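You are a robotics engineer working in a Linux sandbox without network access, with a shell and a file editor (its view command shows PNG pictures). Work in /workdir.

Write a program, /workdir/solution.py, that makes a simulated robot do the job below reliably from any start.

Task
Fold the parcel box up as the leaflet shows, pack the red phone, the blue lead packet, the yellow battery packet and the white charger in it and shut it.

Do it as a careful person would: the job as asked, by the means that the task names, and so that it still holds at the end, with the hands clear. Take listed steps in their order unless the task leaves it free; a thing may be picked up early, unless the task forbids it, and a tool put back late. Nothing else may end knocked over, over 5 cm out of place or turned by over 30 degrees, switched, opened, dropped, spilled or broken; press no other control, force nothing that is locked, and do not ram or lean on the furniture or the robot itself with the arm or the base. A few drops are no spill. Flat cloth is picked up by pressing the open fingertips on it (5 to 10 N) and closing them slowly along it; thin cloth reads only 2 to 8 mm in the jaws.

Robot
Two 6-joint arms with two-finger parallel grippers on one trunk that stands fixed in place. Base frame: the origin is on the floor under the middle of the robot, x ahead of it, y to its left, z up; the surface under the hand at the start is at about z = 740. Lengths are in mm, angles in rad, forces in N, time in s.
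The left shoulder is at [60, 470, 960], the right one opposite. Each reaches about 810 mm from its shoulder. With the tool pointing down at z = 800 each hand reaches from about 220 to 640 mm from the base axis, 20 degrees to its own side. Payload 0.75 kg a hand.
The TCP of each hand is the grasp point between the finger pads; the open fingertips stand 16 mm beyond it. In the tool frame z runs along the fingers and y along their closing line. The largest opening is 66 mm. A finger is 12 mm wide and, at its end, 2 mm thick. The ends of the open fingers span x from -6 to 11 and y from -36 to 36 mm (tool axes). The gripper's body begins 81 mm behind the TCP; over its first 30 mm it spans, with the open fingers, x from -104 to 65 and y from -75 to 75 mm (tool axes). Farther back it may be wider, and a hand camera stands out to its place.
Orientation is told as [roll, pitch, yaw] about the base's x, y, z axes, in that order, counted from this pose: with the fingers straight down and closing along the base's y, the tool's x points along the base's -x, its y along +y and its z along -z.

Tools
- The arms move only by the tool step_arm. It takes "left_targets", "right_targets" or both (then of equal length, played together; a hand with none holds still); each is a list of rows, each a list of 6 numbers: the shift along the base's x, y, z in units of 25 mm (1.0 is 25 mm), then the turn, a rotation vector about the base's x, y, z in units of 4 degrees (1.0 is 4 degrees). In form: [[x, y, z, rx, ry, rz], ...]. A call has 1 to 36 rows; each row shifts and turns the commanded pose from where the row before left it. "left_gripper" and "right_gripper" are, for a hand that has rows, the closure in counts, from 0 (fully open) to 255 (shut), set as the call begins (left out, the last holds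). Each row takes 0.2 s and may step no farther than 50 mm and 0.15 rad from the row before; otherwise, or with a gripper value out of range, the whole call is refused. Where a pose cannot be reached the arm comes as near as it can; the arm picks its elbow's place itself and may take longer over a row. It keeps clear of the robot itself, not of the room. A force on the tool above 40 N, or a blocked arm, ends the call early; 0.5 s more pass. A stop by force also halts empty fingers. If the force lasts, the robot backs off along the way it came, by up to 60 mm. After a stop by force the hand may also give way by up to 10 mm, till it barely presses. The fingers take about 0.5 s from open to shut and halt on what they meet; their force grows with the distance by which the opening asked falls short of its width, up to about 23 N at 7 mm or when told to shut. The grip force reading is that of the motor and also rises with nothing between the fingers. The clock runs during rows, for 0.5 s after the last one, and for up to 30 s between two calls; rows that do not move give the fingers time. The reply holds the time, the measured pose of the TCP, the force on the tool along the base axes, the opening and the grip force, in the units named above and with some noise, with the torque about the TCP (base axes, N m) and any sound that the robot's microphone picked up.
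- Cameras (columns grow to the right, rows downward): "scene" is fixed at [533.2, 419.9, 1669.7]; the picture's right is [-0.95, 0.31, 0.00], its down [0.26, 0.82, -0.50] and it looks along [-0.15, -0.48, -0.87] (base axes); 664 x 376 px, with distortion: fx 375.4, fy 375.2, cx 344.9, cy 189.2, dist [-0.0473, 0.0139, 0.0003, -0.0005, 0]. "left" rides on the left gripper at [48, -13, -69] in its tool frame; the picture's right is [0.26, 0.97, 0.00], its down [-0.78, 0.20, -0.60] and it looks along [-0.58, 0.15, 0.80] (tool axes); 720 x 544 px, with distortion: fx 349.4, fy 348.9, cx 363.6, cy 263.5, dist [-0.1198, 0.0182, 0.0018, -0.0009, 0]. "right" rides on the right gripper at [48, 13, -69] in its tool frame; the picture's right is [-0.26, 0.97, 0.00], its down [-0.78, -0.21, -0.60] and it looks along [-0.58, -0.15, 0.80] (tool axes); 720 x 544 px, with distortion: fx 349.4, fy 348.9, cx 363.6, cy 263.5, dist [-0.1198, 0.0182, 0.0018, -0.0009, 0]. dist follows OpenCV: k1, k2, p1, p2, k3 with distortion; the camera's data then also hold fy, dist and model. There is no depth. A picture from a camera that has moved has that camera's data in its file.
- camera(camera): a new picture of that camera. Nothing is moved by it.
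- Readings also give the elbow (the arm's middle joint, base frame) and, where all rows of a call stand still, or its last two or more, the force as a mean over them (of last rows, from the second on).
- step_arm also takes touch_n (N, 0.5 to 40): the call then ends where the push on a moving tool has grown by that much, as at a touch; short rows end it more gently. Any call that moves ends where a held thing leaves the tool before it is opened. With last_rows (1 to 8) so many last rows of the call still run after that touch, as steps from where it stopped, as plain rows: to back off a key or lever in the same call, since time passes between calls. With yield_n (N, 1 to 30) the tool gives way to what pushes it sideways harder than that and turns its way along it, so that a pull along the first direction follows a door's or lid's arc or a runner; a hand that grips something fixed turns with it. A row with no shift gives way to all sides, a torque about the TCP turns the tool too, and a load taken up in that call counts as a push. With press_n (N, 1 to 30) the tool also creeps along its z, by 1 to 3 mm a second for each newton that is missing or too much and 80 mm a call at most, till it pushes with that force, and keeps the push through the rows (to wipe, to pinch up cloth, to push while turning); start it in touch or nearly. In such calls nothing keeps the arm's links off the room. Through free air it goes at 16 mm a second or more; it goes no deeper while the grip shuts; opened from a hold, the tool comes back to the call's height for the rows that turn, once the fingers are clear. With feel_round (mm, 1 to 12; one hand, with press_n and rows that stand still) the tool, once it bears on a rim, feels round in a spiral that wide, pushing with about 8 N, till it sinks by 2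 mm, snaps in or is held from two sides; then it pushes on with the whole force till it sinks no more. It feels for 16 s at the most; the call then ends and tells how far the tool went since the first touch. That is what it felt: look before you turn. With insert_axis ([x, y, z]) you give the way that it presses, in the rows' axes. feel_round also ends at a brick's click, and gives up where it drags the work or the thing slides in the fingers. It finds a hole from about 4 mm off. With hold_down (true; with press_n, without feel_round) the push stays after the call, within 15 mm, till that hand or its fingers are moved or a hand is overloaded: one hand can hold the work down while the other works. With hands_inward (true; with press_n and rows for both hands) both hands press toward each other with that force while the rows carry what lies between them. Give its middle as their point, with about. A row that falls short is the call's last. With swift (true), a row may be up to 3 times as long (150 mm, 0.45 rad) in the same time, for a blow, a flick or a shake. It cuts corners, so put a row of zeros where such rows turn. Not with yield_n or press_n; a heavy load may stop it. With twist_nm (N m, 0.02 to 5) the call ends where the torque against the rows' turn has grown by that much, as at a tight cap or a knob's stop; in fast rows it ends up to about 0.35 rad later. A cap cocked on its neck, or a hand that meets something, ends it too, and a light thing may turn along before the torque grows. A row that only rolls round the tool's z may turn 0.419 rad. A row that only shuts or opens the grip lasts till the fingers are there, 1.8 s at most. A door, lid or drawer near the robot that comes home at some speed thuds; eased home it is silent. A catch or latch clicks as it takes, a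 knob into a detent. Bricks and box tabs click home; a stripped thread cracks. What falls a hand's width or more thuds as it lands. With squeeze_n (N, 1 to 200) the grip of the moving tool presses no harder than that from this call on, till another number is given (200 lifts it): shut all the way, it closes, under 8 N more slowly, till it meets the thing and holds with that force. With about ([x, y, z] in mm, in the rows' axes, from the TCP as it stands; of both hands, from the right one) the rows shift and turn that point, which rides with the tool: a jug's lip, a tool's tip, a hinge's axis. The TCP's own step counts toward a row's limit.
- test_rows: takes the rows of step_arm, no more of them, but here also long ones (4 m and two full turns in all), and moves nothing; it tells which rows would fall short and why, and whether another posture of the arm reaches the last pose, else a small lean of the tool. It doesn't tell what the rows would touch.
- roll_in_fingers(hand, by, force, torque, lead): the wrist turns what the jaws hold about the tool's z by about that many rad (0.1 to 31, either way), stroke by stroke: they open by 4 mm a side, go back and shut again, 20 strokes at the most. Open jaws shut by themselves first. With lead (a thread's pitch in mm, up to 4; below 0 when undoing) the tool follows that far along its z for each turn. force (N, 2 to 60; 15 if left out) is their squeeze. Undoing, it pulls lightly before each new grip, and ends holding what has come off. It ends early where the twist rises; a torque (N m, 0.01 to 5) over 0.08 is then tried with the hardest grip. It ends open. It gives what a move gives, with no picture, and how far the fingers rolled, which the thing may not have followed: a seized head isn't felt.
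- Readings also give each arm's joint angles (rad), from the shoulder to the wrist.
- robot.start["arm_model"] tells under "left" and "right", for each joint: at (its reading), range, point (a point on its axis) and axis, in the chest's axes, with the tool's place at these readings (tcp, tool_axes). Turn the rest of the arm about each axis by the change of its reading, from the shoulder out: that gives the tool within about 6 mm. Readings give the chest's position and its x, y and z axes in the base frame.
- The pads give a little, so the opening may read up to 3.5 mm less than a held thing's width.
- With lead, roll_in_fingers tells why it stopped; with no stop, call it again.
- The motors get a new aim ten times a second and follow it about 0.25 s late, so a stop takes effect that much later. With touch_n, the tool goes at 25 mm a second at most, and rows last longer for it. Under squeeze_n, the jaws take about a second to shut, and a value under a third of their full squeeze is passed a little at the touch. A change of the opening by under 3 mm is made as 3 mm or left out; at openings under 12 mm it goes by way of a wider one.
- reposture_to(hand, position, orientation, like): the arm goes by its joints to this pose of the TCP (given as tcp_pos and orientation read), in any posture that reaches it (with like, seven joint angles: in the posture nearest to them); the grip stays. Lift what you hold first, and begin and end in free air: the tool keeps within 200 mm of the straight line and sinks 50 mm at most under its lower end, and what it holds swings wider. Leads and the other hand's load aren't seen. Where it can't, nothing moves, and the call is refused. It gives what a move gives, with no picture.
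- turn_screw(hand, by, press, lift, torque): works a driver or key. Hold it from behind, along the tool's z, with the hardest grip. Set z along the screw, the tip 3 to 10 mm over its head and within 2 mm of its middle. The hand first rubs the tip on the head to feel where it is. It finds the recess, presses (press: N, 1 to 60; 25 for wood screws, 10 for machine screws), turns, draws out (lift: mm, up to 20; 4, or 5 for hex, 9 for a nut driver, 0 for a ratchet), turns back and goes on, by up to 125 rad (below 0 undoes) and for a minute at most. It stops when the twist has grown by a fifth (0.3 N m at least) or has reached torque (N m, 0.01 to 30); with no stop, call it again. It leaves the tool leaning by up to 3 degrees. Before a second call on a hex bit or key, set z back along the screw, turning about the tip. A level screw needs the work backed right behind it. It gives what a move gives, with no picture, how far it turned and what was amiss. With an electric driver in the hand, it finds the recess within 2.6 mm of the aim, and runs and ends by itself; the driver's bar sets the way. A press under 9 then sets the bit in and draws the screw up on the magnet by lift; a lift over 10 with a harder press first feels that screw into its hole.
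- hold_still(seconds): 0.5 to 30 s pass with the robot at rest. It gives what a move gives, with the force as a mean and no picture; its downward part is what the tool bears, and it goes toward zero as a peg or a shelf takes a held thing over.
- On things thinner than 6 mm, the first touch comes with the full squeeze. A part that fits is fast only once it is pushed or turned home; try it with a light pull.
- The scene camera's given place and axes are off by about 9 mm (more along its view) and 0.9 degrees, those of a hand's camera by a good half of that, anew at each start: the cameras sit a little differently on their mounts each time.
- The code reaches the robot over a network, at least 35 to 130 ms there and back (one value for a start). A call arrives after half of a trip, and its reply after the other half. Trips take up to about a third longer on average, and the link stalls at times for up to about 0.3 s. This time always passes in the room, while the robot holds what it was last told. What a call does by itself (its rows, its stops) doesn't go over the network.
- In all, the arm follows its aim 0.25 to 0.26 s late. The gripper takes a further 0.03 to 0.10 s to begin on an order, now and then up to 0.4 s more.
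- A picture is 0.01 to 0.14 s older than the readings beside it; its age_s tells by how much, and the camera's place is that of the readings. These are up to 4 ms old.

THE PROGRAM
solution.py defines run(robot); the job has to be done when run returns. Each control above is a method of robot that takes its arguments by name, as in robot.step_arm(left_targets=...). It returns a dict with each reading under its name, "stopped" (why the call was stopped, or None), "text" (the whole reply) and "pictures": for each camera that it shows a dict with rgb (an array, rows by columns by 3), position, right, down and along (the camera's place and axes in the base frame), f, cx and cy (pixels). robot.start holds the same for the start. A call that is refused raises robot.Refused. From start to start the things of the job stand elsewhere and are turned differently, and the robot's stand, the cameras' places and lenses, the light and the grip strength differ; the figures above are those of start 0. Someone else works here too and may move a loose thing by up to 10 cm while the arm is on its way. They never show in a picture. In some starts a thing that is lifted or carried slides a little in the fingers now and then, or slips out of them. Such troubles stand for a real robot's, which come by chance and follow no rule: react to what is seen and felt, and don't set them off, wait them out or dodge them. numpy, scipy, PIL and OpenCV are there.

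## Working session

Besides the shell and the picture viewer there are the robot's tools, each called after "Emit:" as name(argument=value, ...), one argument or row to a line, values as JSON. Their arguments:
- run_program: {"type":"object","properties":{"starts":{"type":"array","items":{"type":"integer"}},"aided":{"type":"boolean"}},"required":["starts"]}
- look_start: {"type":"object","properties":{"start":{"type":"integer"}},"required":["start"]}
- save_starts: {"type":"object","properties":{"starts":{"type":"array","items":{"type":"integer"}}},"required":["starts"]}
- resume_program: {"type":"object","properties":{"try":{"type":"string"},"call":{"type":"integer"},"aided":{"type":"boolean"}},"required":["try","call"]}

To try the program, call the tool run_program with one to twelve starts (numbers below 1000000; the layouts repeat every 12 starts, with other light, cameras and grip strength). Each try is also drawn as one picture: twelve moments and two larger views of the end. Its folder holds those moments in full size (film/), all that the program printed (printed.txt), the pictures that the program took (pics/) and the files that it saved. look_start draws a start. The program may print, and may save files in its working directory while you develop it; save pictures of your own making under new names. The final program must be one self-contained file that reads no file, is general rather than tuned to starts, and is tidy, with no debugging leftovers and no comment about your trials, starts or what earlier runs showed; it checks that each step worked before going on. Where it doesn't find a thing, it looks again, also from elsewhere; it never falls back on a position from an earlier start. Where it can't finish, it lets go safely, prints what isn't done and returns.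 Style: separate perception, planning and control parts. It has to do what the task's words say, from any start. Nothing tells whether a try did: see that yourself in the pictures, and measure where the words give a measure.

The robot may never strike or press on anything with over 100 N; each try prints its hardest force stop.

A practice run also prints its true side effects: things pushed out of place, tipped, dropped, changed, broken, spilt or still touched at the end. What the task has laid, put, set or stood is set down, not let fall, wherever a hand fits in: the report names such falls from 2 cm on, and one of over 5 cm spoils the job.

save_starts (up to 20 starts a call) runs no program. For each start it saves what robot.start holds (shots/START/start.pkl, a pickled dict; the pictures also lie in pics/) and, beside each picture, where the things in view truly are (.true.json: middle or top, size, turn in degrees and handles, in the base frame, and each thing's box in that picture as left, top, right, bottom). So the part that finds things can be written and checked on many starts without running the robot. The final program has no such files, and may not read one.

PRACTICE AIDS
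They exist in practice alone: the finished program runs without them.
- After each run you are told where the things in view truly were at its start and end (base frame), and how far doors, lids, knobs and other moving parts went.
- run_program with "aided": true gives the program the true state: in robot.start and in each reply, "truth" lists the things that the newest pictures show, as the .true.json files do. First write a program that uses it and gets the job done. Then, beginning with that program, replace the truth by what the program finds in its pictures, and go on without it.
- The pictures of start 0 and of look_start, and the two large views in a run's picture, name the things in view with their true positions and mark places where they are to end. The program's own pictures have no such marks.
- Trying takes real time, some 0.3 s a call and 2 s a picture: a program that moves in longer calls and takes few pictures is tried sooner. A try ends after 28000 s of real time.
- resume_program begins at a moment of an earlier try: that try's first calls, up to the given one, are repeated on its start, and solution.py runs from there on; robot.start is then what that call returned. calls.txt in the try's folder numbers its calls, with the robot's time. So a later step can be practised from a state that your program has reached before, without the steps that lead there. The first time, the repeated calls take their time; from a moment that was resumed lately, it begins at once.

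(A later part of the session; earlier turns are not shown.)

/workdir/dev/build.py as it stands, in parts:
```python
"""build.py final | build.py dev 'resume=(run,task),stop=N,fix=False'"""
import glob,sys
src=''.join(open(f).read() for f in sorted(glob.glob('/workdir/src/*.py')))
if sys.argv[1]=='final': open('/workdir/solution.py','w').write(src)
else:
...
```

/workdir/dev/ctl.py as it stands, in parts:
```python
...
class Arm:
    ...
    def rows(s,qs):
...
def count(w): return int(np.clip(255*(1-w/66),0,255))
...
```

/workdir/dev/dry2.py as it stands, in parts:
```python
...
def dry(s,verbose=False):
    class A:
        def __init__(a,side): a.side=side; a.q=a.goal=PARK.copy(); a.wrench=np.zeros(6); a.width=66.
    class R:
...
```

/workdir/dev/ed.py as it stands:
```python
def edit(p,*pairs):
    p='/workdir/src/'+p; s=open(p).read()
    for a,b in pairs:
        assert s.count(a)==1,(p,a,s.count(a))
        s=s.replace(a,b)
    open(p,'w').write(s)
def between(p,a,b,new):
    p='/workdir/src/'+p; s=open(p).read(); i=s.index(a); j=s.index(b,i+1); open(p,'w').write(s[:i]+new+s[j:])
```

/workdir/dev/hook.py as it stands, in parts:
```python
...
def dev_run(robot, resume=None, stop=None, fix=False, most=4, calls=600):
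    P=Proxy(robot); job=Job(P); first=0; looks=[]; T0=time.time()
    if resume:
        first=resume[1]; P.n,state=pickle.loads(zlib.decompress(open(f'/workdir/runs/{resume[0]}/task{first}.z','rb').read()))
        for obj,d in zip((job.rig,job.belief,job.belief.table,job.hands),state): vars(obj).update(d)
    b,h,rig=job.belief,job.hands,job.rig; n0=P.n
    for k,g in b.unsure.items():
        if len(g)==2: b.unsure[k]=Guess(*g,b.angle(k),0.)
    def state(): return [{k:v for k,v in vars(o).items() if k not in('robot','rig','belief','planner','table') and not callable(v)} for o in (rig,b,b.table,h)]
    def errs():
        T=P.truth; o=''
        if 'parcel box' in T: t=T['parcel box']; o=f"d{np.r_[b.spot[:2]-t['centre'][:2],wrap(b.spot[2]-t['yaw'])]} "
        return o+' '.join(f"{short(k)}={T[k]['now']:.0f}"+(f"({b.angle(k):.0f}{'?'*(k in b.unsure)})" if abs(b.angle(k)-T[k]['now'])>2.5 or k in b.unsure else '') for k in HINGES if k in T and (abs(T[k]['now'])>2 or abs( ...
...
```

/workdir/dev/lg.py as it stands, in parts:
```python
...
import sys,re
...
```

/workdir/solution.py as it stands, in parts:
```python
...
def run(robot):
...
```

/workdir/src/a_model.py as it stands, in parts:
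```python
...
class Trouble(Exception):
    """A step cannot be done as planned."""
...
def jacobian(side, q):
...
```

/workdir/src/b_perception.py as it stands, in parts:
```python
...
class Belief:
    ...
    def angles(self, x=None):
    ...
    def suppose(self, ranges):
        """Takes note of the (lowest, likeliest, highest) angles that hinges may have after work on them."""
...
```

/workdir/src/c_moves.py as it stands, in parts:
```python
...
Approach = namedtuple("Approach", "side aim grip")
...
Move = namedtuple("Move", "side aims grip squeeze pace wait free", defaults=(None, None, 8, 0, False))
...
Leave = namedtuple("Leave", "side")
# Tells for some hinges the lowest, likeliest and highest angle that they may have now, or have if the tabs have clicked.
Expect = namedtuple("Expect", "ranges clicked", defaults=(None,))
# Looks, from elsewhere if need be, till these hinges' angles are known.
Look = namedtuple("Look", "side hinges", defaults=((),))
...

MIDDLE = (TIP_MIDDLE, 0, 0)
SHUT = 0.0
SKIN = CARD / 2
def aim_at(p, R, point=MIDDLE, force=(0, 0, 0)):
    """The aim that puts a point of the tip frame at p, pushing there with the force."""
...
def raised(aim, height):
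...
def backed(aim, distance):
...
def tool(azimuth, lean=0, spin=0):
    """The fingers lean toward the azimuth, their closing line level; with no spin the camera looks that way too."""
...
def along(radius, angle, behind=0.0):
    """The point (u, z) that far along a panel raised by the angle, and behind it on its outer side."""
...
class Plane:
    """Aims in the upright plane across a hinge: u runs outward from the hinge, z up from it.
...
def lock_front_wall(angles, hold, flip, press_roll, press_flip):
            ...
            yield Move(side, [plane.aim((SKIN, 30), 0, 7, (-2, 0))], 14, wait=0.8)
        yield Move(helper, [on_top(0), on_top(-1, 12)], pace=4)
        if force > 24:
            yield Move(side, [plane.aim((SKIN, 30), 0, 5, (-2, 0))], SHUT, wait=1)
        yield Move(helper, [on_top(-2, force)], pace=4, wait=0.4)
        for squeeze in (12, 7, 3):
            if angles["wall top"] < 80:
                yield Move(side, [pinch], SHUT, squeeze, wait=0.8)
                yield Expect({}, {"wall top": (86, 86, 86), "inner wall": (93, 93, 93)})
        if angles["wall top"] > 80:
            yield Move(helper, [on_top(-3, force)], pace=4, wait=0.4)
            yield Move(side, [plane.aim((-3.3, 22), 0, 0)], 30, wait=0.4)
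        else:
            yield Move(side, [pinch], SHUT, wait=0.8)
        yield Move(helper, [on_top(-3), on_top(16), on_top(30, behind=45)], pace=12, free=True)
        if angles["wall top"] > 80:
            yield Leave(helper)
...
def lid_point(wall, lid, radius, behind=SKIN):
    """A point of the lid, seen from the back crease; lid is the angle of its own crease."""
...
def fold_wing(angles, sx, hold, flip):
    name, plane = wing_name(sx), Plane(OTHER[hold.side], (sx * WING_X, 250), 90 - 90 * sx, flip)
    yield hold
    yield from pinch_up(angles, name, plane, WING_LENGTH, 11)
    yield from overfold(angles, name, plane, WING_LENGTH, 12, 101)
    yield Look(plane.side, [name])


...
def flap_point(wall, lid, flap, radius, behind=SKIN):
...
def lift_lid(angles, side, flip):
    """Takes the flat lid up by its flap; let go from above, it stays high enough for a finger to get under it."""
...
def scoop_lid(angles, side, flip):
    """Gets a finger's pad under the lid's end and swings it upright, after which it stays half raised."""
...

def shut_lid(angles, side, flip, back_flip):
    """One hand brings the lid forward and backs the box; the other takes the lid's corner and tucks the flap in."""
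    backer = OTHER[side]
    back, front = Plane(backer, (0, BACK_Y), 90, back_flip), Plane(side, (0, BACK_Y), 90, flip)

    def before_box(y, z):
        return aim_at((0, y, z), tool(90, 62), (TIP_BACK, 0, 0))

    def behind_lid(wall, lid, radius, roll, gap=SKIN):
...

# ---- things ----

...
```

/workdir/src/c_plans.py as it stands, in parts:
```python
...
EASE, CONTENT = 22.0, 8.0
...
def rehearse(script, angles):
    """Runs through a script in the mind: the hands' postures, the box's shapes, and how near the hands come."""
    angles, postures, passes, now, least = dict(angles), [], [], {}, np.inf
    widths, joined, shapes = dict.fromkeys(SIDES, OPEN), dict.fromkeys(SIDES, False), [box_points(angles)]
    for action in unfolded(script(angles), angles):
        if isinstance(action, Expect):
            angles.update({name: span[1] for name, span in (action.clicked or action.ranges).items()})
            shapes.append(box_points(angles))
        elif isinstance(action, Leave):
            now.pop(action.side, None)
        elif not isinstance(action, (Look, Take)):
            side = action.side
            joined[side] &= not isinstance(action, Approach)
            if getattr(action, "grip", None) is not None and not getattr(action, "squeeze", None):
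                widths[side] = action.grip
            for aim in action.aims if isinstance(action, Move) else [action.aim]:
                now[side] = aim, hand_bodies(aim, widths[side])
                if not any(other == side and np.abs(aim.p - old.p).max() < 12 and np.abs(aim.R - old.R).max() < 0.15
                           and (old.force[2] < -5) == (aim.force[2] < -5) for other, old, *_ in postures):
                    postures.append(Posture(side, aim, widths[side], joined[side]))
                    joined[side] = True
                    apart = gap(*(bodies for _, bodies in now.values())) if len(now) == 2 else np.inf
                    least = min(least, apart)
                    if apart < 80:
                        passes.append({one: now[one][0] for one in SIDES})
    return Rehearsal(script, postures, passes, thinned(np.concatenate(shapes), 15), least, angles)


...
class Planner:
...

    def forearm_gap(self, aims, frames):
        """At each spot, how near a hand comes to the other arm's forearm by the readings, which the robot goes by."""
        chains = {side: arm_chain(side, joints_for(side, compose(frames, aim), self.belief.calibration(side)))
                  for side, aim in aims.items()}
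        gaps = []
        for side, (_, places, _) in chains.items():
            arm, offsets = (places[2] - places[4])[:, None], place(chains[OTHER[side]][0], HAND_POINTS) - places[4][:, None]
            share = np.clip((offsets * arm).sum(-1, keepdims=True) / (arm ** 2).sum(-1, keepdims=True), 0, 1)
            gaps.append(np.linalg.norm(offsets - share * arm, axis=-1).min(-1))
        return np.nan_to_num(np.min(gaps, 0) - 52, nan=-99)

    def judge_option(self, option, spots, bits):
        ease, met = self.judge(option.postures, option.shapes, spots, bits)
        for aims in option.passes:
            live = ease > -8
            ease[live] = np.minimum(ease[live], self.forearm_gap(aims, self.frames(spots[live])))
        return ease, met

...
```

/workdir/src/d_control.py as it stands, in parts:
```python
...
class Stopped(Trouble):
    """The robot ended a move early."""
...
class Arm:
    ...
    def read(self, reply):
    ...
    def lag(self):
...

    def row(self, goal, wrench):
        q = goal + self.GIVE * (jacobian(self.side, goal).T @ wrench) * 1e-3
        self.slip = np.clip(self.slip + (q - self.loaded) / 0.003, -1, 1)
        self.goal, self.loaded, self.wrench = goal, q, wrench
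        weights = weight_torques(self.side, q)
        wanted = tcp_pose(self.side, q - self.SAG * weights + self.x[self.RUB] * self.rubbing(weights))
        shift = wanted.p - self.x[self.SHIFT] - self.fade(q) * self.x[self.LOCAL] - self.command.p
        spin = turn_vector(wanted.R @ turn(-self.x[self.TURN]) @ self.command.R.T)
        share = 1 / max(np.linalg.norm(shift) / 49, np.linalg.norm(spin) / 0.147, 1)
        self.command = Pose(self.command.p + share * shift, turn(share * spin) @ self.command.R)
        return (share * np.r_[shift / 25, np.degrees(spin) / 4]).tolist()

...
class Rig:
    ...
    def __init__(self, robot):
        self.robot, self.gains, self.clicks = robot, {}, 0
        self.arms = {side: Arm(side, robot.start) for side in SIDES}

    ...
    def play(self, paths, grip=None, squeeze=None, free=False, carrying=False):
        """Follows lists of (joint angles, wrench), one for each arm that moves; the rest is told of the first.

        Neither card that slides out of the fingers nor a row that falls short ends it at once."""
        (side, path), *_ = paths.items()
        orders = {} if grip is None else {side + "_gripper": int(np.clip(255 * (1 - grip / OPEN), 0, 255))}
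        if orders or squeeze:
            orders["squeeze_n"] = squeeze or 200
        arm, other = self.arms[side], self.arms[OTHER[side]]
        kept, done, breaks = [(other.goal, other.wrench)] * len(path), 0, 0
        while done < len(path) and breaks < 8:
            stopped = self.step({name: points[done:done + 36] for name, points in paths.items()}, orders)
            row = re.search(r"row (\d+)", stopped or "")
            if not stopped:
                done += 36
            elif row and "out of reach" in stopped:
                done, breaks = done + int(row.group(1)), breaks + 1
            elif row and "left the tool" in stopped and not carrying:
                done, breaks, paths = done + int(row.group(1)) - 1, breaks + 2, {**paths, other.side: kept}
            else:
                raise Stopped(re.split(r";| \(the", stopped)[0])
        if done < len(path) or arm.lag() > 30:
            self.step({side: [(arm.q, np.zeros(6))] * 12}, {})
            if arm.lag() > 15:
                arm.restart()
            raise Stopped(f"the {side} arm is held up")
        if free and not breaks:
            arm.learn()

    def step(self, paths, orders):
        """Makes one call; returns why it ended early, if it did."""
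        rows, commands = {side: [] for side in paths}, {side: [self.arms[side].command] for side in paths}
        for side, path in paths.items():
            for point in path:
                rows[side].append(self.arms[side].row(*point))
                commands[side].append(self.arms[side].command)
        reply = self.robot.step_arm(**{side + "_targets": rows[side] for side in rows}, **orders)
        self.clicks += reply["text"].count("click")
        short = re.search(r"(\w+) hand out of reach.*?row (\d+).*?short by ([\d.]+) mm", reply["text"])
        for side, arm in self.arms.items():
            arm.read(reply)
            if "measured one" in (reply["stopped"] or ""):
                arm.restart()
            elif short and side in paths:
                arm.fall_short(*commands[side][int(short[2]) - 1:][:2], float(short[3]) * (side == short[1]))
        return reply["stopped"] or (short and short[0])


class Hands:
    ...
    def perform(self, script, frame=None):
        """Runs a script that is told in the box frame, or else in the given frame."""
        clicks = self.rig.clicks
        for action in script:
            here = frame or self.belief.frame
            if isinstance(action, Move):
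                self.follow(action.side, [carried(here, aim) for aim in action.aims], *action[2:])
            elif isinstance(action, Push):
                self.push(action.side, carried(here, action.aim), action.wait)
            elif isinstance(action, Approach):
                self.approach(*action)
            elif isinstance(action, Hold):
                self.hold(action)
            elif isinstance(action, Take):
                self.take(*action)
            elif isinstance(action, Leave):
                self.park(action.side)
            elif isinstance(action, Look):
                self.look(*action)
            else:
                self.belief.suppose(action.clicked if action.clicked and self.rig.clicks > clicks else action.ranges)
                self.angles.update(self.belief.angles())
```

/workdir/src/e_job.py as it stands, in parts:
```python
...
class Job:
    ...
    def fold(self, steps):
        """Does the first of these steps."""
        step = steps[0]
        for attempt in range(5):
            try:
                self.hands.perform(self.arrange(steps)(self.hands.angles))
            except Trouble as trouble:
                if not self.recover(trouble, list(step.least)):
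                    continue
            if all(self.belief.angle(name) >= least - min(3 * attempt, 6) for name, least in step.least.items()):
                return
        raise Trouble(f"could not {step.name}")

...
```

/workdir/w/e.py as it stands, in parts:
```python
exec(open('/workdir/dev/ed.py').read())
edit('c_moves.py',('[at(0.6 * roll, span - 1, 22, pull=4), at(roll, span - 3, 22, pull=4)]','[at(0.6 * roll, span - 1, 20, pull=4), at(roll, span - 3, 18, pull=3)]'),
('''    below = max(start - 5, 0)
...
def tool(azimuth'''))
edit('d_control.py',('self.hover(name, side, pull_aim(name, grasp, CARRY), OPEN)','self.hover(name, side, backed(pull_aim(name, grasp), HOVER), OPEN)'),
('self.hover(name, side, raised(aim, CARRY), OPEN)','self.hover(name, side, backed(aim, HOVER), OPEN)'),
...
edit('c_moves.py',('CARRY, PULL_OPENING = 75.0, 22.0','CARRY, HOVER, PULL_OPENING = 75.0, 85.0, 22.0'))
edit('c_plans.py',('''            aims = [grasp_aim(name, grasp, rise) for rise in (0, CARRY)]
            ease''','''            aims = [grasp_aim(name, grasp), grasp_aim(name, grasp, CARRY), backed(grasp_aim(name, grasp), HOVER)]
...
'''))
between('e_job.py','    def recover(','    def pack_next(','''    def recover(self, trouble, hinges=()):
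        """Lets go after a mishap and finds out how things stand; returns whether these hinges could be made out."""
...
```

```bash
cd /workdir; python - <<'EOF'
exec(open('/workdir/dev/ed.py').read())
edit('c_moves.py',
('''# Tells for some hinges the lowest, likeliest and highest angle that they may have now, or have if the tabs have clicked.
Expect = namedtuple("Expect", "ranges clicked", defaults=(None,))''',
'''# Tells for some hinges the lowest, likeliest and highest angle that they may have now. Given CLICK, it holds only if
# one has been heard; given a side, only if that hand has got to its aim.
Expect = namedtuple("Expect", "ranges given", defaults=(None,))'''),
('MIDDLE = (TIP_MIDDLE, 0, 0)\n','CLICK = "click"\nMIDDLE = (TIP_MIDDLE, 0, 0)\n'),
('yield Expect({}, {"wall top": (86, 86, 86), "inner wall": (93, 93, 93)})','yield Expect({"wall top": (84, 84, 84), "inner wall": (95, 95, 95)}, CLICK)'),
('(sx * WING_X, 250)','(sx * WING_X, 257)'))
between('c_moves.py','def shut_lid','# ---- things ----','''def bring_lid_forward(angles, plane):
    """Stands the back wall up and leaves the lid half shut, with the hand behind it."""
    side, wall, lid = plane.side, angles["back wall"], angles["lid"]

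    def behind_lid(wall, lid, radius, roll, gap=SKIN, shift=(0, 0)):
        return plane.aim(lid_point(wall, lid, radius, gap) + shift, roll, -OPEN / 2 - 2)

    def behind_wall(wall, gap=SKIN):
        return plane.aim(along(46, wall, gap), -46, -2)

    if lid < 40:
        radius = np.interp(wall + lid, (20, 50), (135, 110))
        yield Approach(side, behind_lid(wall, lid, radius, -62, 12, (75, 15)), OPEN)
        yield Move(side, [behind_lid(wall, lid, radius, -62, 12), behind_lid(wall, lid, radius, -62)], pace=10)
        yield Move(side, [behind_lid(wall + share * (60 - wall), lid + share * (18 - lid), radius - 20 * share, -62)
                          for share in (0.33, 0.66, 1)], pace=10)
        yield Move(side, [behind_lid(*pose, -46) for pose in ((75, 22, 70), (90, 30, 50), (90, 45, 50), (90, 60, 50))], wait=1)
    else:
        yield Approach(side, backed(behind_wall(wall, 16), 70), OPEN)
        yield Move(side, [backed(behind_wall(wall, 16), 40)], SHUT, wait=0.4, free=True)
        yield Move(side, [behind_wall(wall, 16), *map(behind_wall, np.linspace(wall, 93, 4))], wait=1)
    yield Expect({"back wall": (90, 90, 90), "lid": (30, 54, 72)})


def tuck_flap(angles, plane):
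    """Takes the lid's corner between the fingers, bends the flap under and lowers it into the box.

    Where the flap lands on the front wall, it is taken anew and bent further."""
    def astride(lid, flap, on_lid, on_flap, rise=0):
        upper, lower = lid_point(90, lid, FLAP_Y - LID_Y - on_lid), flap_point(90, lid, flap, on_flap)
        span = upper - lower
        return plane.aim((upper + lower) / 2 + (0, rise), np.degrees(np.arctan2(span[1], span[0])), 0), min(np.hypot(*span), OPEN)

    yield Approach(plane.side, astride(angles["lid"], angles["flap"], 32, 38, 40)[0], OPEN)
    lid, flap = angles["lid"], angles["flap"]
    yield Move(plane.side, [astride(lid, flap, 32, 38, 5)[0]], free=True)
    yield Expect({"flap": (10, flap, 95)})
    for bent in (116, 125, 133):
        for stage in (((lid + 62) / 2, (flap + 74) / 2, 32, 37), (61, 80, 33, 36), (63, 98, 34, 35), (64, bent, 35, 33),
                      (69, bent, 35, 31), (73, bent - 4, 35, 29), (77, bent - 12, 35, 25)):
            aim, width = astride(*stage)
            yield Move(plane.side, [aim], width, pace=5, wait=0.4 if stage[0] == 77 else 0.2)
        yield Expect({"lid": (77, 77, 77)}, plane.side)
        if angles["lid"] == 77:
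            return
        lid, flap = 62, 64
    raise Trouble("the flap does not go into the box")


def shut_lid(angles, side, flip, back_flip):
    """One hand stops the box from sliding while the other brings the lid forward; then it tucks the flap in."""
    backer = OTHER[side]
    back, front = Plane(backer, (0, BACK_Y), 90, back_flip), Plane(side, (0, BACK_Y), 90, flip)

    def before_box(y, z):
        return aim_at((0, y, z), tool(90, 62), (TIP_BACK, 0, 0))

    def on_lid(lid, roll, width, force=0):
        return front.aim(lid_point(90, lid, 125), roll, width / 2, (0, -force))

    yield Leave(side)
    yield Look(backer, ["back wall", "lid"])
    if angles["back wall"] + angles["lid"] < 10:
        yield from lift_lid(angles, backer, back_flip)
    yield Approach(side, before_box(-135, 85), 30)
    yield Move(side, [before_box(-110, 42), before_box(-84, 40)])
    if 8 < angles["back wall"] + angles["lid"] < 32:
        yield from scoop_lid(angles, backer, back_flip)
    if angles["back wall"] + angles["lid"] < 30:
        raise Trouble("the lid does not come up")
    yield from bring_lid_forward(angles, back)
    yield Move(side, [before_box(-135, 45), before_box(-165, 110)], pace=14, free=True)
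    yield Look(side, ["lid", "flap"])
    yield from tuck_flap(angles, front)
    yield Move(side, [on_lid(80, 8, 38)])
    yield Move(side, [on_lid(81, 8, OPEN)], OPEN, wait=0.4)
    yield Move(side, [on_lid(90, 5, OPEN), on_lid(90, 5, OPEN, 8)], pace=4, wait=4)
    yield Expect({"back wall": (90, 90, 90), "lid": (92, 92, 92), "flap": (87, 87, 87)})
    yield Move(backer, [back.aim((20, 106), -46, 0), back.aim((80, 148), -35, 0)], pace=10, free=True)
    yield Move(side, [on_lid(90, 5, OPEN), raised(on_lid(90, 5, OPEN), 110)], pace=12, free=True)
    yield Leave(backer)
    yield Expect({"back wall": (30, 89, 92), "lid": (30, 93, 100)})
    yield Look(side, ["back wall", "lid"])
    if angles["back wall"] < 75 or angles["lid"] < 75:
        yield Expect({"flap": (10, 55, 95)})


''')
edit('c_plans.py',('(action.clicked or action.ranges).items()','action.ranges.items()'),
('''        """At each spot, how near a hand comes to the other arm's forearm by the readings, which the robot goes by."""''',
'''        """The ease that the hands have from each other's forearm by the readings, which the robot keeps them apart by."""'''),
('return np.nan_to_num(np.min(gaps, 0) - 52, nan=-99)','return np.interp(np.nan_to_num(np.min(gaps, 0)), (0, 48, 54, 59, 68), (-50, -3, 3, 9, EASE))'),
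('def forearm_gap','def forearm_ease'),('self.forearm_gap(','self.forearm_ease('))
edit('d_control.py',
('''            else:
                self.belief.suppose(action.clicked if action.clicked and self.rig.clicks > clicks else action.ranges)
''','''            elif self.rig.clicks > clicks if action.given == CLICK else not action.given or self.rig.arms[action.given].lag() < 7.5:
                self.belief.suppose(action.ranges)
'''),
('self.robot, self.gains, self.clicks = robot, {}, 0','self.robot, self.gains, self.clicks, self.effort = robot, {}, 0, 1.0'),
('''            for point in path:
                rows[side].append(self.arms[side].row(*point))''','''            for goal, wrench in path:
                rows[side].append(self.arms[side].row(goal, wrench, self.effort))'''),
('''    def row(self, goal, wrench):
        q = goal + self.GIVE * (jacobian(self.side, goal).T @ wrench) * 1e-3''','''    def row(self, goal, wrench, effort):
        q = goal + self.GIVE * (jacobian(self.side, goal).T @ wrench) * effort * 1e-3'''),
('''            else:
                raise Stopped(re.split''','''            else:
                self.effort = max(self.effort - 0.1 * ("passed its limit" in stopped), 0.75)
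                raise Stopped(re.split'''),
('''        Neither card that slides out of the fingers nor a row that falls short ends it at once."""''',
'''        Neither card that slides out of the fingers nor a row that falls short ends it at once. A stop by force
        lessens the effort, the share of each wrench that is really asked for."""'''),
('self.clicks += reply["text"].count("click")','self.clicks += reply["text"].count(CLICK)'))
edit('e_job.py',('        step = steps[0]\n','        step, self.rig.effort = steps[0], 1.0\n'))
EOF
sed -i 's/forearm_gap/forearm_ease/' dev/snap.py; sed -i 's/a.wrench=np.zeros(6); a.width=66./a.wrench=np.zeros(6); a.width=66.; a.lag=lambda:0/' dev/dry2.py; sed -i "s/for obj,d in zip((job.rig,job.belief,job.belief.table,job.hands),state): vars(obj).update(d)/for obj,d in zip((job.rig,job.belief,job.belief.table,job.hands),state): vars(obj).update(d)/" dev/hook.py
python - <<'EOF'
exec(open('/workdir/dev/lib.py').read())
P=Plane('right',(0,BACK_Y),90,1)
for a in (P.aim(lid_point(70,50,80,20),-46,-35),P.aim(lid_point(50,50,120,40),-35,-35),P.aim((20,106),-46,0),P.aim((80,148),-35,0)): print(a.p)
EOF
grep -n "def suppose" -A32 src/b_perception.py
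```

```text
[ -3.1 102.1 107.3]
[ -3.1 164.3 148.6]
[ -3.1 101.6 107.3]
[ -3.1 161.6 149.3]
406:    def suppose(self, ranges):
407-        """Takes note of the (lowest, likeliest, highest) angles that hinges may have after work on them."""
408-        for hinge, (low, likely, high) in ranges.items():
409-            self.expect(hinge, likely, max((high - low) / 4, 2))
410-            self.unsure.pop(hinge, None)
411-            if high > low:
412-                self.unsure[hinge] = Guess(low, high, likely, 0.0)
413-
414-    def jostle(self):
415-        """Allows for what a touch of the box may do to it."""
416-        self.loosen(SPOT, (2.5, 2.5, 0.8))
417-        self.loosen(slice(HEIGHT + 1, None), np.where(np.abs(self.x[HEIGHT + 1:]) > 5, 1.5, 0.3))
418-
419-    def mask_robot(self, view, load=None):
420-        camera = view.camera(self.calibration(view.side))
421-        bodies = {side: hand_bodies(tip_pose(side, view.joints[side], self.calibration(side)), view.widths[side])
422-                  for side in SIDES}
423-        held = [(load[0], compose(bodies[view.side][-1][1], load[1]))] if load else []
424-        own = view.covered(camera, bodies[view.side][:4] + held)
425-        other = view.covered(camera, bodies[OTHER[view.side]] + [(DECK, Pose(np.zeros(3), np.eye(3)))])
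426-        black = (view.light < np.log(150)) & (np.abs(view.warm) < 0.08)
427-        near = grow(own | other, 25)
428-        view.hidden = grow(own | other | ~view.framed | grow(shrink(black & near, 3), 3), 4)
429-
430-    def take_in(self, view, load=None):
431-        """Readies the belief for a new view: what was left of the arm's error fades with the change of posture."""
432-        q = view.joints[view.side]
433-        fade = np.exp(-np.linalg.norm((q - self.postures.get(view.side, q)) * [2, 2, 2, 1, 1, 0.5]))
434-        rest = np.arange(STATE_SIZE)[ARM[view.side]][REST.start:]
435-        self.x[rest] *= fade
436-        self.P[rest] *= fade
437-        self.P[:, rest] *= fade
438-        self.loosen(rest, CALIBRATION_SIGMA[REST.start:] * np.sqrt(1.02 - fade ** 2))
```

```bash
cd /workdir; (OMP_NUM_THREADS=1 python dev/dry2.py 1 0 2 3 4 5 6 7 8 9 10 11 > w/dry_0.txt 2>&1 &) ; python dev/build.py dev 'most=3,resume=("063_start8",15)'
```

```text
(no output)
```

Emit:
resume_program(
  try="063_start8",
  call=453,
  aided=true,
)

```text
start 8: the program ran to its end; ended at 1241 s after 60 calls; force stops 0; side effects: none; picture: runs/066_start8/film.png
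truly, at the start (base frame, mm): parcel box middle [379.0, -165.0, 741.0], turned 166.0 degrees; red phone middle [420.0, 102.0, 748.0], turned -102.0 degrees; parcel box inside top [379.0, -167.0, 743.0], turned 166.0 degrees; blue lead packet middle [426.0, 278.0, 750.0], turned 21.0 degrees; yellow battery packet middle [565.0, 122.0, 748.0], turned -43.0 degrees; white charger middle [275.0, 238.0, 752.0], turned -142.0 degrees; parcel box right front ear middle [279.0, -30.0, 741.0], turned to -0.0 degrees (shut 90.0, open 0.0); parcel box right side middle [254.0, -135.0, 741.0], turned to 0.0 degrees (shut 90.0, open 0.0); parcel box front wall middle [405.0, -59.0, 741.0], turned to -0.0 degrees (shut 90.0, open 0.0); parcel box wall top middle [412.0, -29.0, 741.0], turned to -0.0 degrees (shut 90.0, open 0.0); parcel box inner wall middle [419.0, 1.0, 741.0], turned to -0.0 degrees (shut 90.0, open 0.0); parcel box right back ear middle [229.0, -239.0, 741.0], turned to 0.0 degrees (shut 90.0, open 0.0); parcel box back wall middle [354.0, -271.0, 741.0], turned to -0.0 degrees (shut 90.0, open 0.0); parcel box left front ear middle [530.0, -91.0, 741.0], turned to -0.0 degrees (shut 90.0, open 0.0); parcel box left side middle [505.0, -195.0, 741.0], turned to 0.0 degrees (shut 90.0, open 0.0); parcel box right lid wing middle [214.0, -348.0, 741.0], turned to 0.0 degrees (shut 90.0, open 0.0)
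truly, at the end (base frame, mm): parcel box middle [405.0, 81.0, 741.0], turned 171.0 degrees; parcel box inside top [405.0, 80.0, 743.0], turned 171.0 degrees; parcel box wall top middle [418.0, 159.0, 797.0], turned to 81.5 degrees (shut 90.0, open 0.0)
truly, parts that move: parcel box right front ear turns from 90 (shut) to 0 (open) degrees: -0 at the start, -44.4 to 155.3 on the way, 89.6 at the end; parcel box right side turns from 90 (shut) to 0 (open) degrees: 0 at the start, 0 to 150.9 on the way, 89.1 at the end; parcel box front wall turns from 90 (shut) to 0 (open) degrees: -0 at the start, -0.2 to 90.5 on the way, 89.5 at the end; parcel box wall top turns from 90 (shut) to 0 (open) degrees: -0 at the start, -0.1 to 82.4 on the way, 81.5 at the end; parcel box inner wall turns from 90 (shut) to 0 (open) degrees: -0 at the start, -4.4 to 154.6 on the way, 97.7 at the end; parcel box right back ear turns from 90 (shut) to 0 (open) degrees: 0 at the start, -44.4 to 155.2 on the way, 89.7 at the end; parcel box back wall turns from 90 (shut) to 0 (open) degrees: -0 at the start, -1 to 90.5 on the way, 87.9 at the end; parcel box left front ear turns from 90 (shut) to 0 (open) degrees: -0 at the start, -68.5 to 158 on the way, 89.6 at the end
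DONE
```

```bash
cd /workdir; python dev/lg.py 066_start8 490 600; grep -c drag w/dry_0.txt; grep "==\|FAIL" w/dry_0.txt; awk '/== 1 /{p=1} /== 0 /{p=0} p' w/dry_0.txt
```

```text
#490 look r ok d[5 1 0] wt=82(85) iw=98(93) lid=9 flap=52 rfe=90(99) lw=101
#491 r [-5 240 71] e[-1 0 0] F[2 2 -5] w66 g0
#492 r [-2 148 113] e[1 1 -2] F[6 7 2] w66 g0
#493 r [-6 64 58] e[-2 1 1] F[4 9 5] w66 g0
#494 l [1 -164 106] e[1 2 -2] F[-3 1 -5] w30 g0
#495 look l ok d[5 -1 0] wt=82 bw=90 lid=59 flap=52 rw=99(102) lw=101
#497 look l ok d[4 -2 0] wt=82 bw=90 lid=59 flap=52 rw=99(102) lw=101
#498 l [-2 -54 127] e[1 0 0] F[-2 0 4] w66 g0
#499 l [-4 -53 117] e[-1 1 2] F[-8 5 -1] w60 g0
#500 l [-4 -51 111] e[-1 -1 1] F[-10 5 -2] w55 g0
#501 l [-4 -48 104] e[-1 -2 1] F[-7 3 0] w48 g1
#502 l [-4 -45 102] e[-1 -4 2] F[0 -2 2] w37 g1
#503 l [-5 -48 90] e[-1 -4 -1] F[1 -2 4] w37 g0
#504 l [-4 -50 83] e[-1 -2 1] F[-2 -2 4] w38 g2
#505 l [-4 -52 75] e[-1 0 0] F[6 -4 3] w40 g1
#506 l [-4 -57 78] e[0 3 1] F[7 -3 2] w40 g1
#507 l [-2 -72 75] e[1 2 3] F[-9 6 -2] w66 g0
#508 l [-3 -77 51] e[0 -1 -4] F[-6 3 11] ff[0 0 -8] w66 g0
#509 r [-3 162 148] e[0 1 -1] F[-4 -5 -3] w66 g0
#510 l [-3 -75 164] e[0 1 0] F[0 0 -4] w66 g0
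#512 look l ok d[7 -2 0] wt=82 iw=98(93) lid=94(91) flap=85 rw=99(102) rfe=90(99) lw=100
== end #512 t197
62
== 1 [442. -50. 190.] calls 307 rows 3457 pics 83 t25
== 0 [ 300. -148.  115.] calls 368 rows 4336 pics 90 t39
== 2 [356. -37. 162.] calls 349 rows 3905 pics 90 t41
== 3 [ 404. -123.  206.] calls 321 rows 3522 pics 84 t32
== 4 [417. -31. 153.] calls 303 rows 3484 pics 81 t25
== 5 [ 349. -114.  190.] calls 337 rows 3690 pics 87 t36
== 6 [ 348. -172.  182.] calls 317 rows 3580 pics 82 t30
== 7 [380.  -5. 188.] calls 297 rows 3358 pics 81 t25
== 8 [ 385. -166.  166.] calls 353 rows 3976 pics 88 t43
== 9 [439. -56. 178.] calls 313 rows 3560 pics 83 t25
== 10 [ 450. -157.  210.] calls 310 rows 3386 pics 83 t26
== 11 [ 430. -115.  178.] calls 319 rows 3557 pics 83 t28
== 1 [442. -50. 190.] calls 307 rows 3457 pics 83 t25
  drag l inner wall60,-170 az270 l0 s0 + r lid0,170 az270 l0 s0 -> [ 416. -130.  185.]
  drag r base0,0 az270 l0 s0 -> [332. -85. 185.]
  drag l base0,0 az135 l15 s0 -> [440. -10. 185.]
  drag r back wall-60,115 az90 l0 s0 -> [416.  20. 185.]
  drag r back wall60,115 az90 l0 s0 -> [392.  80. 185.]
```

```bash
cd /workdir; cat > dev/exp.py <<'EOF'
"""builds a dev program with temporary source edits: exp(args,(file,old,new),...)"""
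import subprocess
def exp(args,*edits):
    saved={}
    try:
        for f,a,b in edits:
            p='/workdir/'+f; s=open(p).read(); saved.setdefault(p,s); assert s.count(a)==1,(f,a); open(p,'w').write(s.replace(a,b))
        subprocess.run(['python','/workdir/dev/build.py','dev',args],check=True)
    finally:
        for p,s in saved.items(): open(p,'w').write(s)
EOF
python - <<'EOF'
exec(open('/workdir/dev/exp.py').read())
exp('most=3,resume=("063_start8",15)',('src/c_moves.py','MIDDLE = (TIP','class Live(dict): pass\nSEQ=[(92,),(92,116,125)]\nMIDDLE = (TIP'),
('src/c_moves.py','for bent in (116, 125, 133):','for bent in SEQ.pop(0) if isinstance(angles,Live) and SEQ else (116, 125, 133):'),
('dev/hook.py','n0=P.n\n','n0=P.n; h.angles=Live(h.angles)\n'))
EOF
```

```text
(no output)
```

Emit:
resume_program(
  try="063_start8",
  call=453,
  aided=true,
)

```text
start 8: the program ran to its end; ended at 1454 s after 146 calls; force stops 0; side effects: none; picture: runs/067_start8/film.png
truly, at the start (base frame, mm): parcel box middle [379.0, -165.0, 741.0], turned 166.0 degrees; red phone middle [420.0, 102.0, 748.0], turned -102.0 degrees; parcel box inside top [379.0, -167.0, 743.0], turned 166.0 degrees; blue lead packet middle [426.0, 278.0, 750.0], turned 21.0 degrees; yellow battery packet middle [565.0, 122.0, 748.0], turned -43.0 degrees; white charger middle [275.0, 238.0, 752.0], turned -142.0 degrees; parcel box right front ear middle [279.0, -30.0, 741.0], turned to -0.0 degrees (shut 90.0, open 0.0); parcel box right side middle [254.0, -135.0, 741.0], turned to 0.0 degrees (shut 90.0, open 0.0); parcel box front wall middle [405.0, -59.0, 741.0], turned to -0.0 degrees (shut 90.0, open 0.0); parcel box wall top middle [412.0, -29.0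, 741.0], turned to -0.0 degrees (shut 90.0, open 0.0); parcel box inner wall middle [419.0, 1.0, 741.0], turned to -0.0 degrees (shut 90.0, open 0.0); parcel box right back ear middle [229.0, -239.0, 741.0], turned to 0.0 degrees (shut 90.0, open 0.0); parcel box back wall middle [354.0, -271.0, 741.0], turned to -0.0 degrees (shut 90.0, open 0.0); parcel box left front ear middle [530.0, -91.0, 741.0], turned to -0.0 degrees (shut 90.0, open 0.0); parcel box left side middle [505.0, -195.0, 741.0], turned to 0.0 degrees (shut 90.0, open 0.0); parcel box right lid wing middle [214.0, -348.0, 741.0], turned to 0.0 degrees (shut 90.0, open 0.0)
truly, at the end (base frame, mm): parcel box middle [422.0, 86.0, 741.0], turned 171.0 degrees; parcel box lid flap middle [414.0, 36.0, 946.0], turned to 32.0 degrees (shut 90.0, open 0.0); parcel box wall top middle [434.0, 164.0, 797.0], turned to 79.8 degrees (shut 90.0, open 0.0)
truly, parts that move: parcel box right front ear turns from 90 (shut) to 0 (open) degrees: -0 at the start, -0 to 89.6 on the way, 89.6 at the end; parcel box right side turns from 90 (shut) to 0 (open) degrees: 0 at the start, 0 to 91.4 on the way, 91.4 at the end; parcel box front wall turns from 90 (shut) to 0 (open) degrees: -0 at the start, -0 to 90.4 on the way, 89.6 at the end; parcel box wall top turns from 90 (shut) to 0 (open) degrees: -0 at the start, -0 to 81.8 on the way, 79.8 at the end; parcel box inner wall turns from 90 (shut) to 0 (open) degrees: -0 at the start, -0 to 99.3 on the way, 99.3 at the end; parcel box right back ear turns from 90 (shut) to 0 (open) degrees: 0 at the start, 0 to 111 on the way, 89.1 at the end; parcel box back wall turns from 90 (shut) to 0 (open) degrees: -0 at the start, -0.1 to 90.5 on the way, 52.3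 at the end; parcel box left front ear turns from 90 (shut) to 0 (open) degrees: -0 at the start, -0 to 89.6 on the way, 89.6 at the end
Trying again: the box can't be made out.
Trying again: the right arm is held up.
FAILED in 15 Trouble('could not shut the lid')
```

```bash
cd /workdir; python dev/lg.py 067_start8 498 600
```

```text
#498 l [-3 -54 127] e[0 0 0] F[-2 1 3] w66 g0
#499 l [-4 -53 116] e[0 0 1] F[-10 6 0] w60 g0
#500 l [-4 -51 111] e[-1 -1 1] F[-10 4 0] w55 g0
#501 l [-4 -48 104] e[-1 -2 1] F[-9 4 -1] w48 g1
#502 l [-4 -49 103] e[-1 -1 1] F[7 -6 1] w50 g0
#503 l [-4 -53 92] e[-1 -2 0] F[-2 0 6] w48 g1
#504 l [-4 -56 84] e[-1 -2 0] F[-2 0 5] w48 g0
#505 l [-5 -57 76] e[-2 -1 0] F[8 -5 2] w48 g0
#506 l [-4 -61 77] e[-1 -1 0] F[8 -4 0] w48 g0
#507 l [-3 -73 75] e[0 2 2] F[-8 6 -2] w66 g0
#508 l [-5 -75 60] e[-2 1 5] F[1 0 19] ff[0 0 -8] w66 g0
#509 r [-2 161 148] e[1 0 -2] F[-6 -8 -4] w66 g0
#510 l [-4 -76 165] e[-1 1 0] F[0 0 -5] w66 g0
#512 look l ok d[6 -2 0] wt=81 iw=98(93) bw=79 lid=56 flap=32(86) rw=99(103) lw=101(103)
#515 look l ok d[5 -1 0] wt=81 iw=98(93) lid=52(56) flap=33(55?) rw=99(103) lw=101
#516 l [1 -85 38] e[1 0 0] F[6 -1 4] w30 g0
#518 look r ok d[3 -6 0] wt=81 iw=98(93) bw=49(82) lid=52(56) rw=99(103) lw=101
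#519 r [-3 135 69] e[0 -1 -2] F[5 6 3] w0 g17
#520 r [-4 77 56] e[-1 -5 11] F[5 8 11] w0 g17
#521 l [1 -165 108] e[1 1 0] F[-7 0 -4] w30 g0
#522 look l ok d[4 -2 -1] wt=81 iw=98(93) bw=90 lid=52(54?) flap=33(55?) rw=99(103) lw=101
#524 look l ok d[4 -2 0] wt=81(78) iw=98(92) bw=90(87) lid=52(55) flap=33 rw=99(103) lw=101
#526 look l ok d[4 -3 0] iw=98(92) bw=90 lid=52 flap=33 rw=99(103) lw=101
#527 l [-3 -49 146] e[0 -1 0] F[-1 1 4] w66 g0
#528 l [-4 -53 126] e[-1 -1 1] F[-10 8 0] w63 g0
#529 l [-5 -51 111] e[-2 -1 1] F[-9 5 -1] w55 g0
#530 l [-5 -49 104] e[-2 -3 1] F[-8 3 -1] w48 g0
#531 l [-4 -50 102] e[-1 -2 0] F[8 -6 1] w50 g0
#532 l [-4 -53 91] e[-1 -2 0] F[-2 1 3] w47 g0
#533 l [-3 -55 82] e[0 -1 -1] F[-2 2 2] w47 g0
#534 l [-5 -57 76] e[-2 -1 -1] F[7 -3 1] w47 g0
#535 l [-4 -61 76] e[-1 -1 -1] F[8 -5 1] w47 g0
#536 l [-4 -73 73] e[-1 1 0] F[-9 6 -2] w66 g0
#537 l [-5 -74 60] e[-2 2 6] F[3 -2 18] ff[0 0 -8] w66 g0
#538 r [-3 163 148] e[0 1 -1] F[-6 -7 -4] w0 g17
#539 l [-3 -77 165] e[0 0 0] F[0 -1 -4] w66 g0
#541 look l ok d[4 -2 0] wt=81(78) iw=98(92) bw=80 lid=56 flap=32(87) rw=99(103) lw=101
#544 look l ok d[5 -2 0] wt=81 iw=98(92) lid=53(59) flap=32(55?) rw=99(103) lw=101
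#545 l [0 -86 38] e[0 -1 0] F[5 -2 4] w30 g0
#547 look r ok d[8 -2 0] wt=81 iw=98(92) bw=50(80) lid=53(61) rw=99(103) lw=101
#548 r [-2 135 69] e[1 0 -1] F[5 7 3] w0 g17
#549 r [-5 78 57] e[-2 -4 11] F[7 14 14] w0 g17
#550 l [2 -166 108] e[2 0 -1] F[-6 1 -5] w30 g0
#551 look l ok d[5 -1 0] wt=80 iw=99(92) bw=90 lid=53 flap=32(55?) rw=99(102) lw=101
#553 look l ok d[5 -2 0] wt=80(78) iw=99(92) bw=90 lid=53 flap=32 rw=99(103) lw=101
#555 look l ok d[3 -2 0] iw=99(92) bw=90 lid=53 flap=32 rw=99(103) lw=101
#556 l [-2 -48 144] e[1 0 -1] F[-1 2 2] w66 g0
#557 l [-3 -53 125] e[0 -1 1] F[-9 8 -1] w63 g0
#558 l [-4 -52 111] e[-1 -2 1] F[-10 4 -1] w55 g1
#559 l [-5 -49 103] e[-2 -2 1] F[-10 3 -1] w47 g0
#560 l [-4 -42 103] e[-1 -1 2] F[-4 2 2] w38 g0
#561 l [-3 -46 90] e[0 -1 0] F[-2 2 3] w38 g0
#562 l [-4 -48 83] e[0 0 0] F[-1 1 4] w38 g0
#563 l [-3 -49 77] e[0 2 2] F[7 -1 6] w40 g0
#564 l [-4 -61 76] e[-1 -1 -1] F[7 -5 1] w41 g0
#565 l [-5 -74 74] e[-2 0 2] F[-9 6 -2] w66 g0
#566 l [-5 -77 60] e[-2 -1 5] F[1 -3 20] ff[0 0 -8] w66 g0
#567 r [-2 162 146] e[1 0 -3] F[-3 -5 -4] w0 g17
#568 l [-4 -76 165] e[-1 0 0] F[0 1 -3] w66 g0
#570 look l ok d[5 -2 0] wt=80(78) iw=99(92) bw=80 lid=56 flap=32(87) rw=99(103) lw=101
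#573 look l ok d[5 -1 0] wt=80 iw=99(92) lid=53(60) flap=32(69) rw=99(103) lw=101
#574 l [1 -85 38] e[1 -1 -1] F[6 -2 5] w30 g0
#576 look r BAD d[5 -1 0] wt=80 iw=99(92) bw=50(79) lid=53(60) rw=99(103) lw=101
#578 look r BAD d[5 -1 0] wt=80 iw=99(92) bw=50(79) lid=53(60) flap=32(69) rw=99(103) lw=101
#580 look r BAD d[5 -1 0] wt=80 iw=99(92) bw=56(79) lid=56(60) flap=32(69) rw=99(103) lw=101
#582 look r BAD d[5 0 0] wt=80 iw=99(92) lid=56(60) flap=32(69) rw=99(103)
#582 TROUBLE the box can't be made out
#583 l [1 -163 80] e[1 1 -1] F[-7 0 -6] w66 g0
#584 look l ok d[4 -1 0] wt=80 iw=99(92) bw=52(73) lid=56(23) flap=32(68) rw=99(104)
#587 look l ok d[4 -1 0] wt=80 iw=99(92) lid=56(23) flap=32(68) rw=99(104) lw=101
#588 l [0 -87 37] e[0 -2 -2] F[7 -2 4] w30 g0
#590 look r ok d[5 -1 0] wt=80 iw=99(92) bw=52(73) lid=56(23) flap=32(67) rw=99(104) lw=101
#591 r [-2 106 132] e[1 1 -1] F[5 7 3] w66 g0
#592 r [-2 146 106] e[1 1 0] F[-1 -2 2] w66 g0
#594 r [-12 52 88] e[-9 -11 31] F[-1 -1 -4] w66 g0
#594 TROUBLE the right arm is held up
#595 l [0 -165 80] e[-1 -1 -1] F[-7 0 -4] w66 g0
#596 r [-9 122 143] e[0 0 -2] F[-5 -7 -4] w66 g0
#597 look l ok d[4 -1 0] wt=80 iw=99(92) bw=52(71) lid=56(26) flap=32(66) rw=99(105) lw=101
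FAILED Traceback (most recent call last):
prog.Trouble: could not shut the lid

== end #597 t473
```

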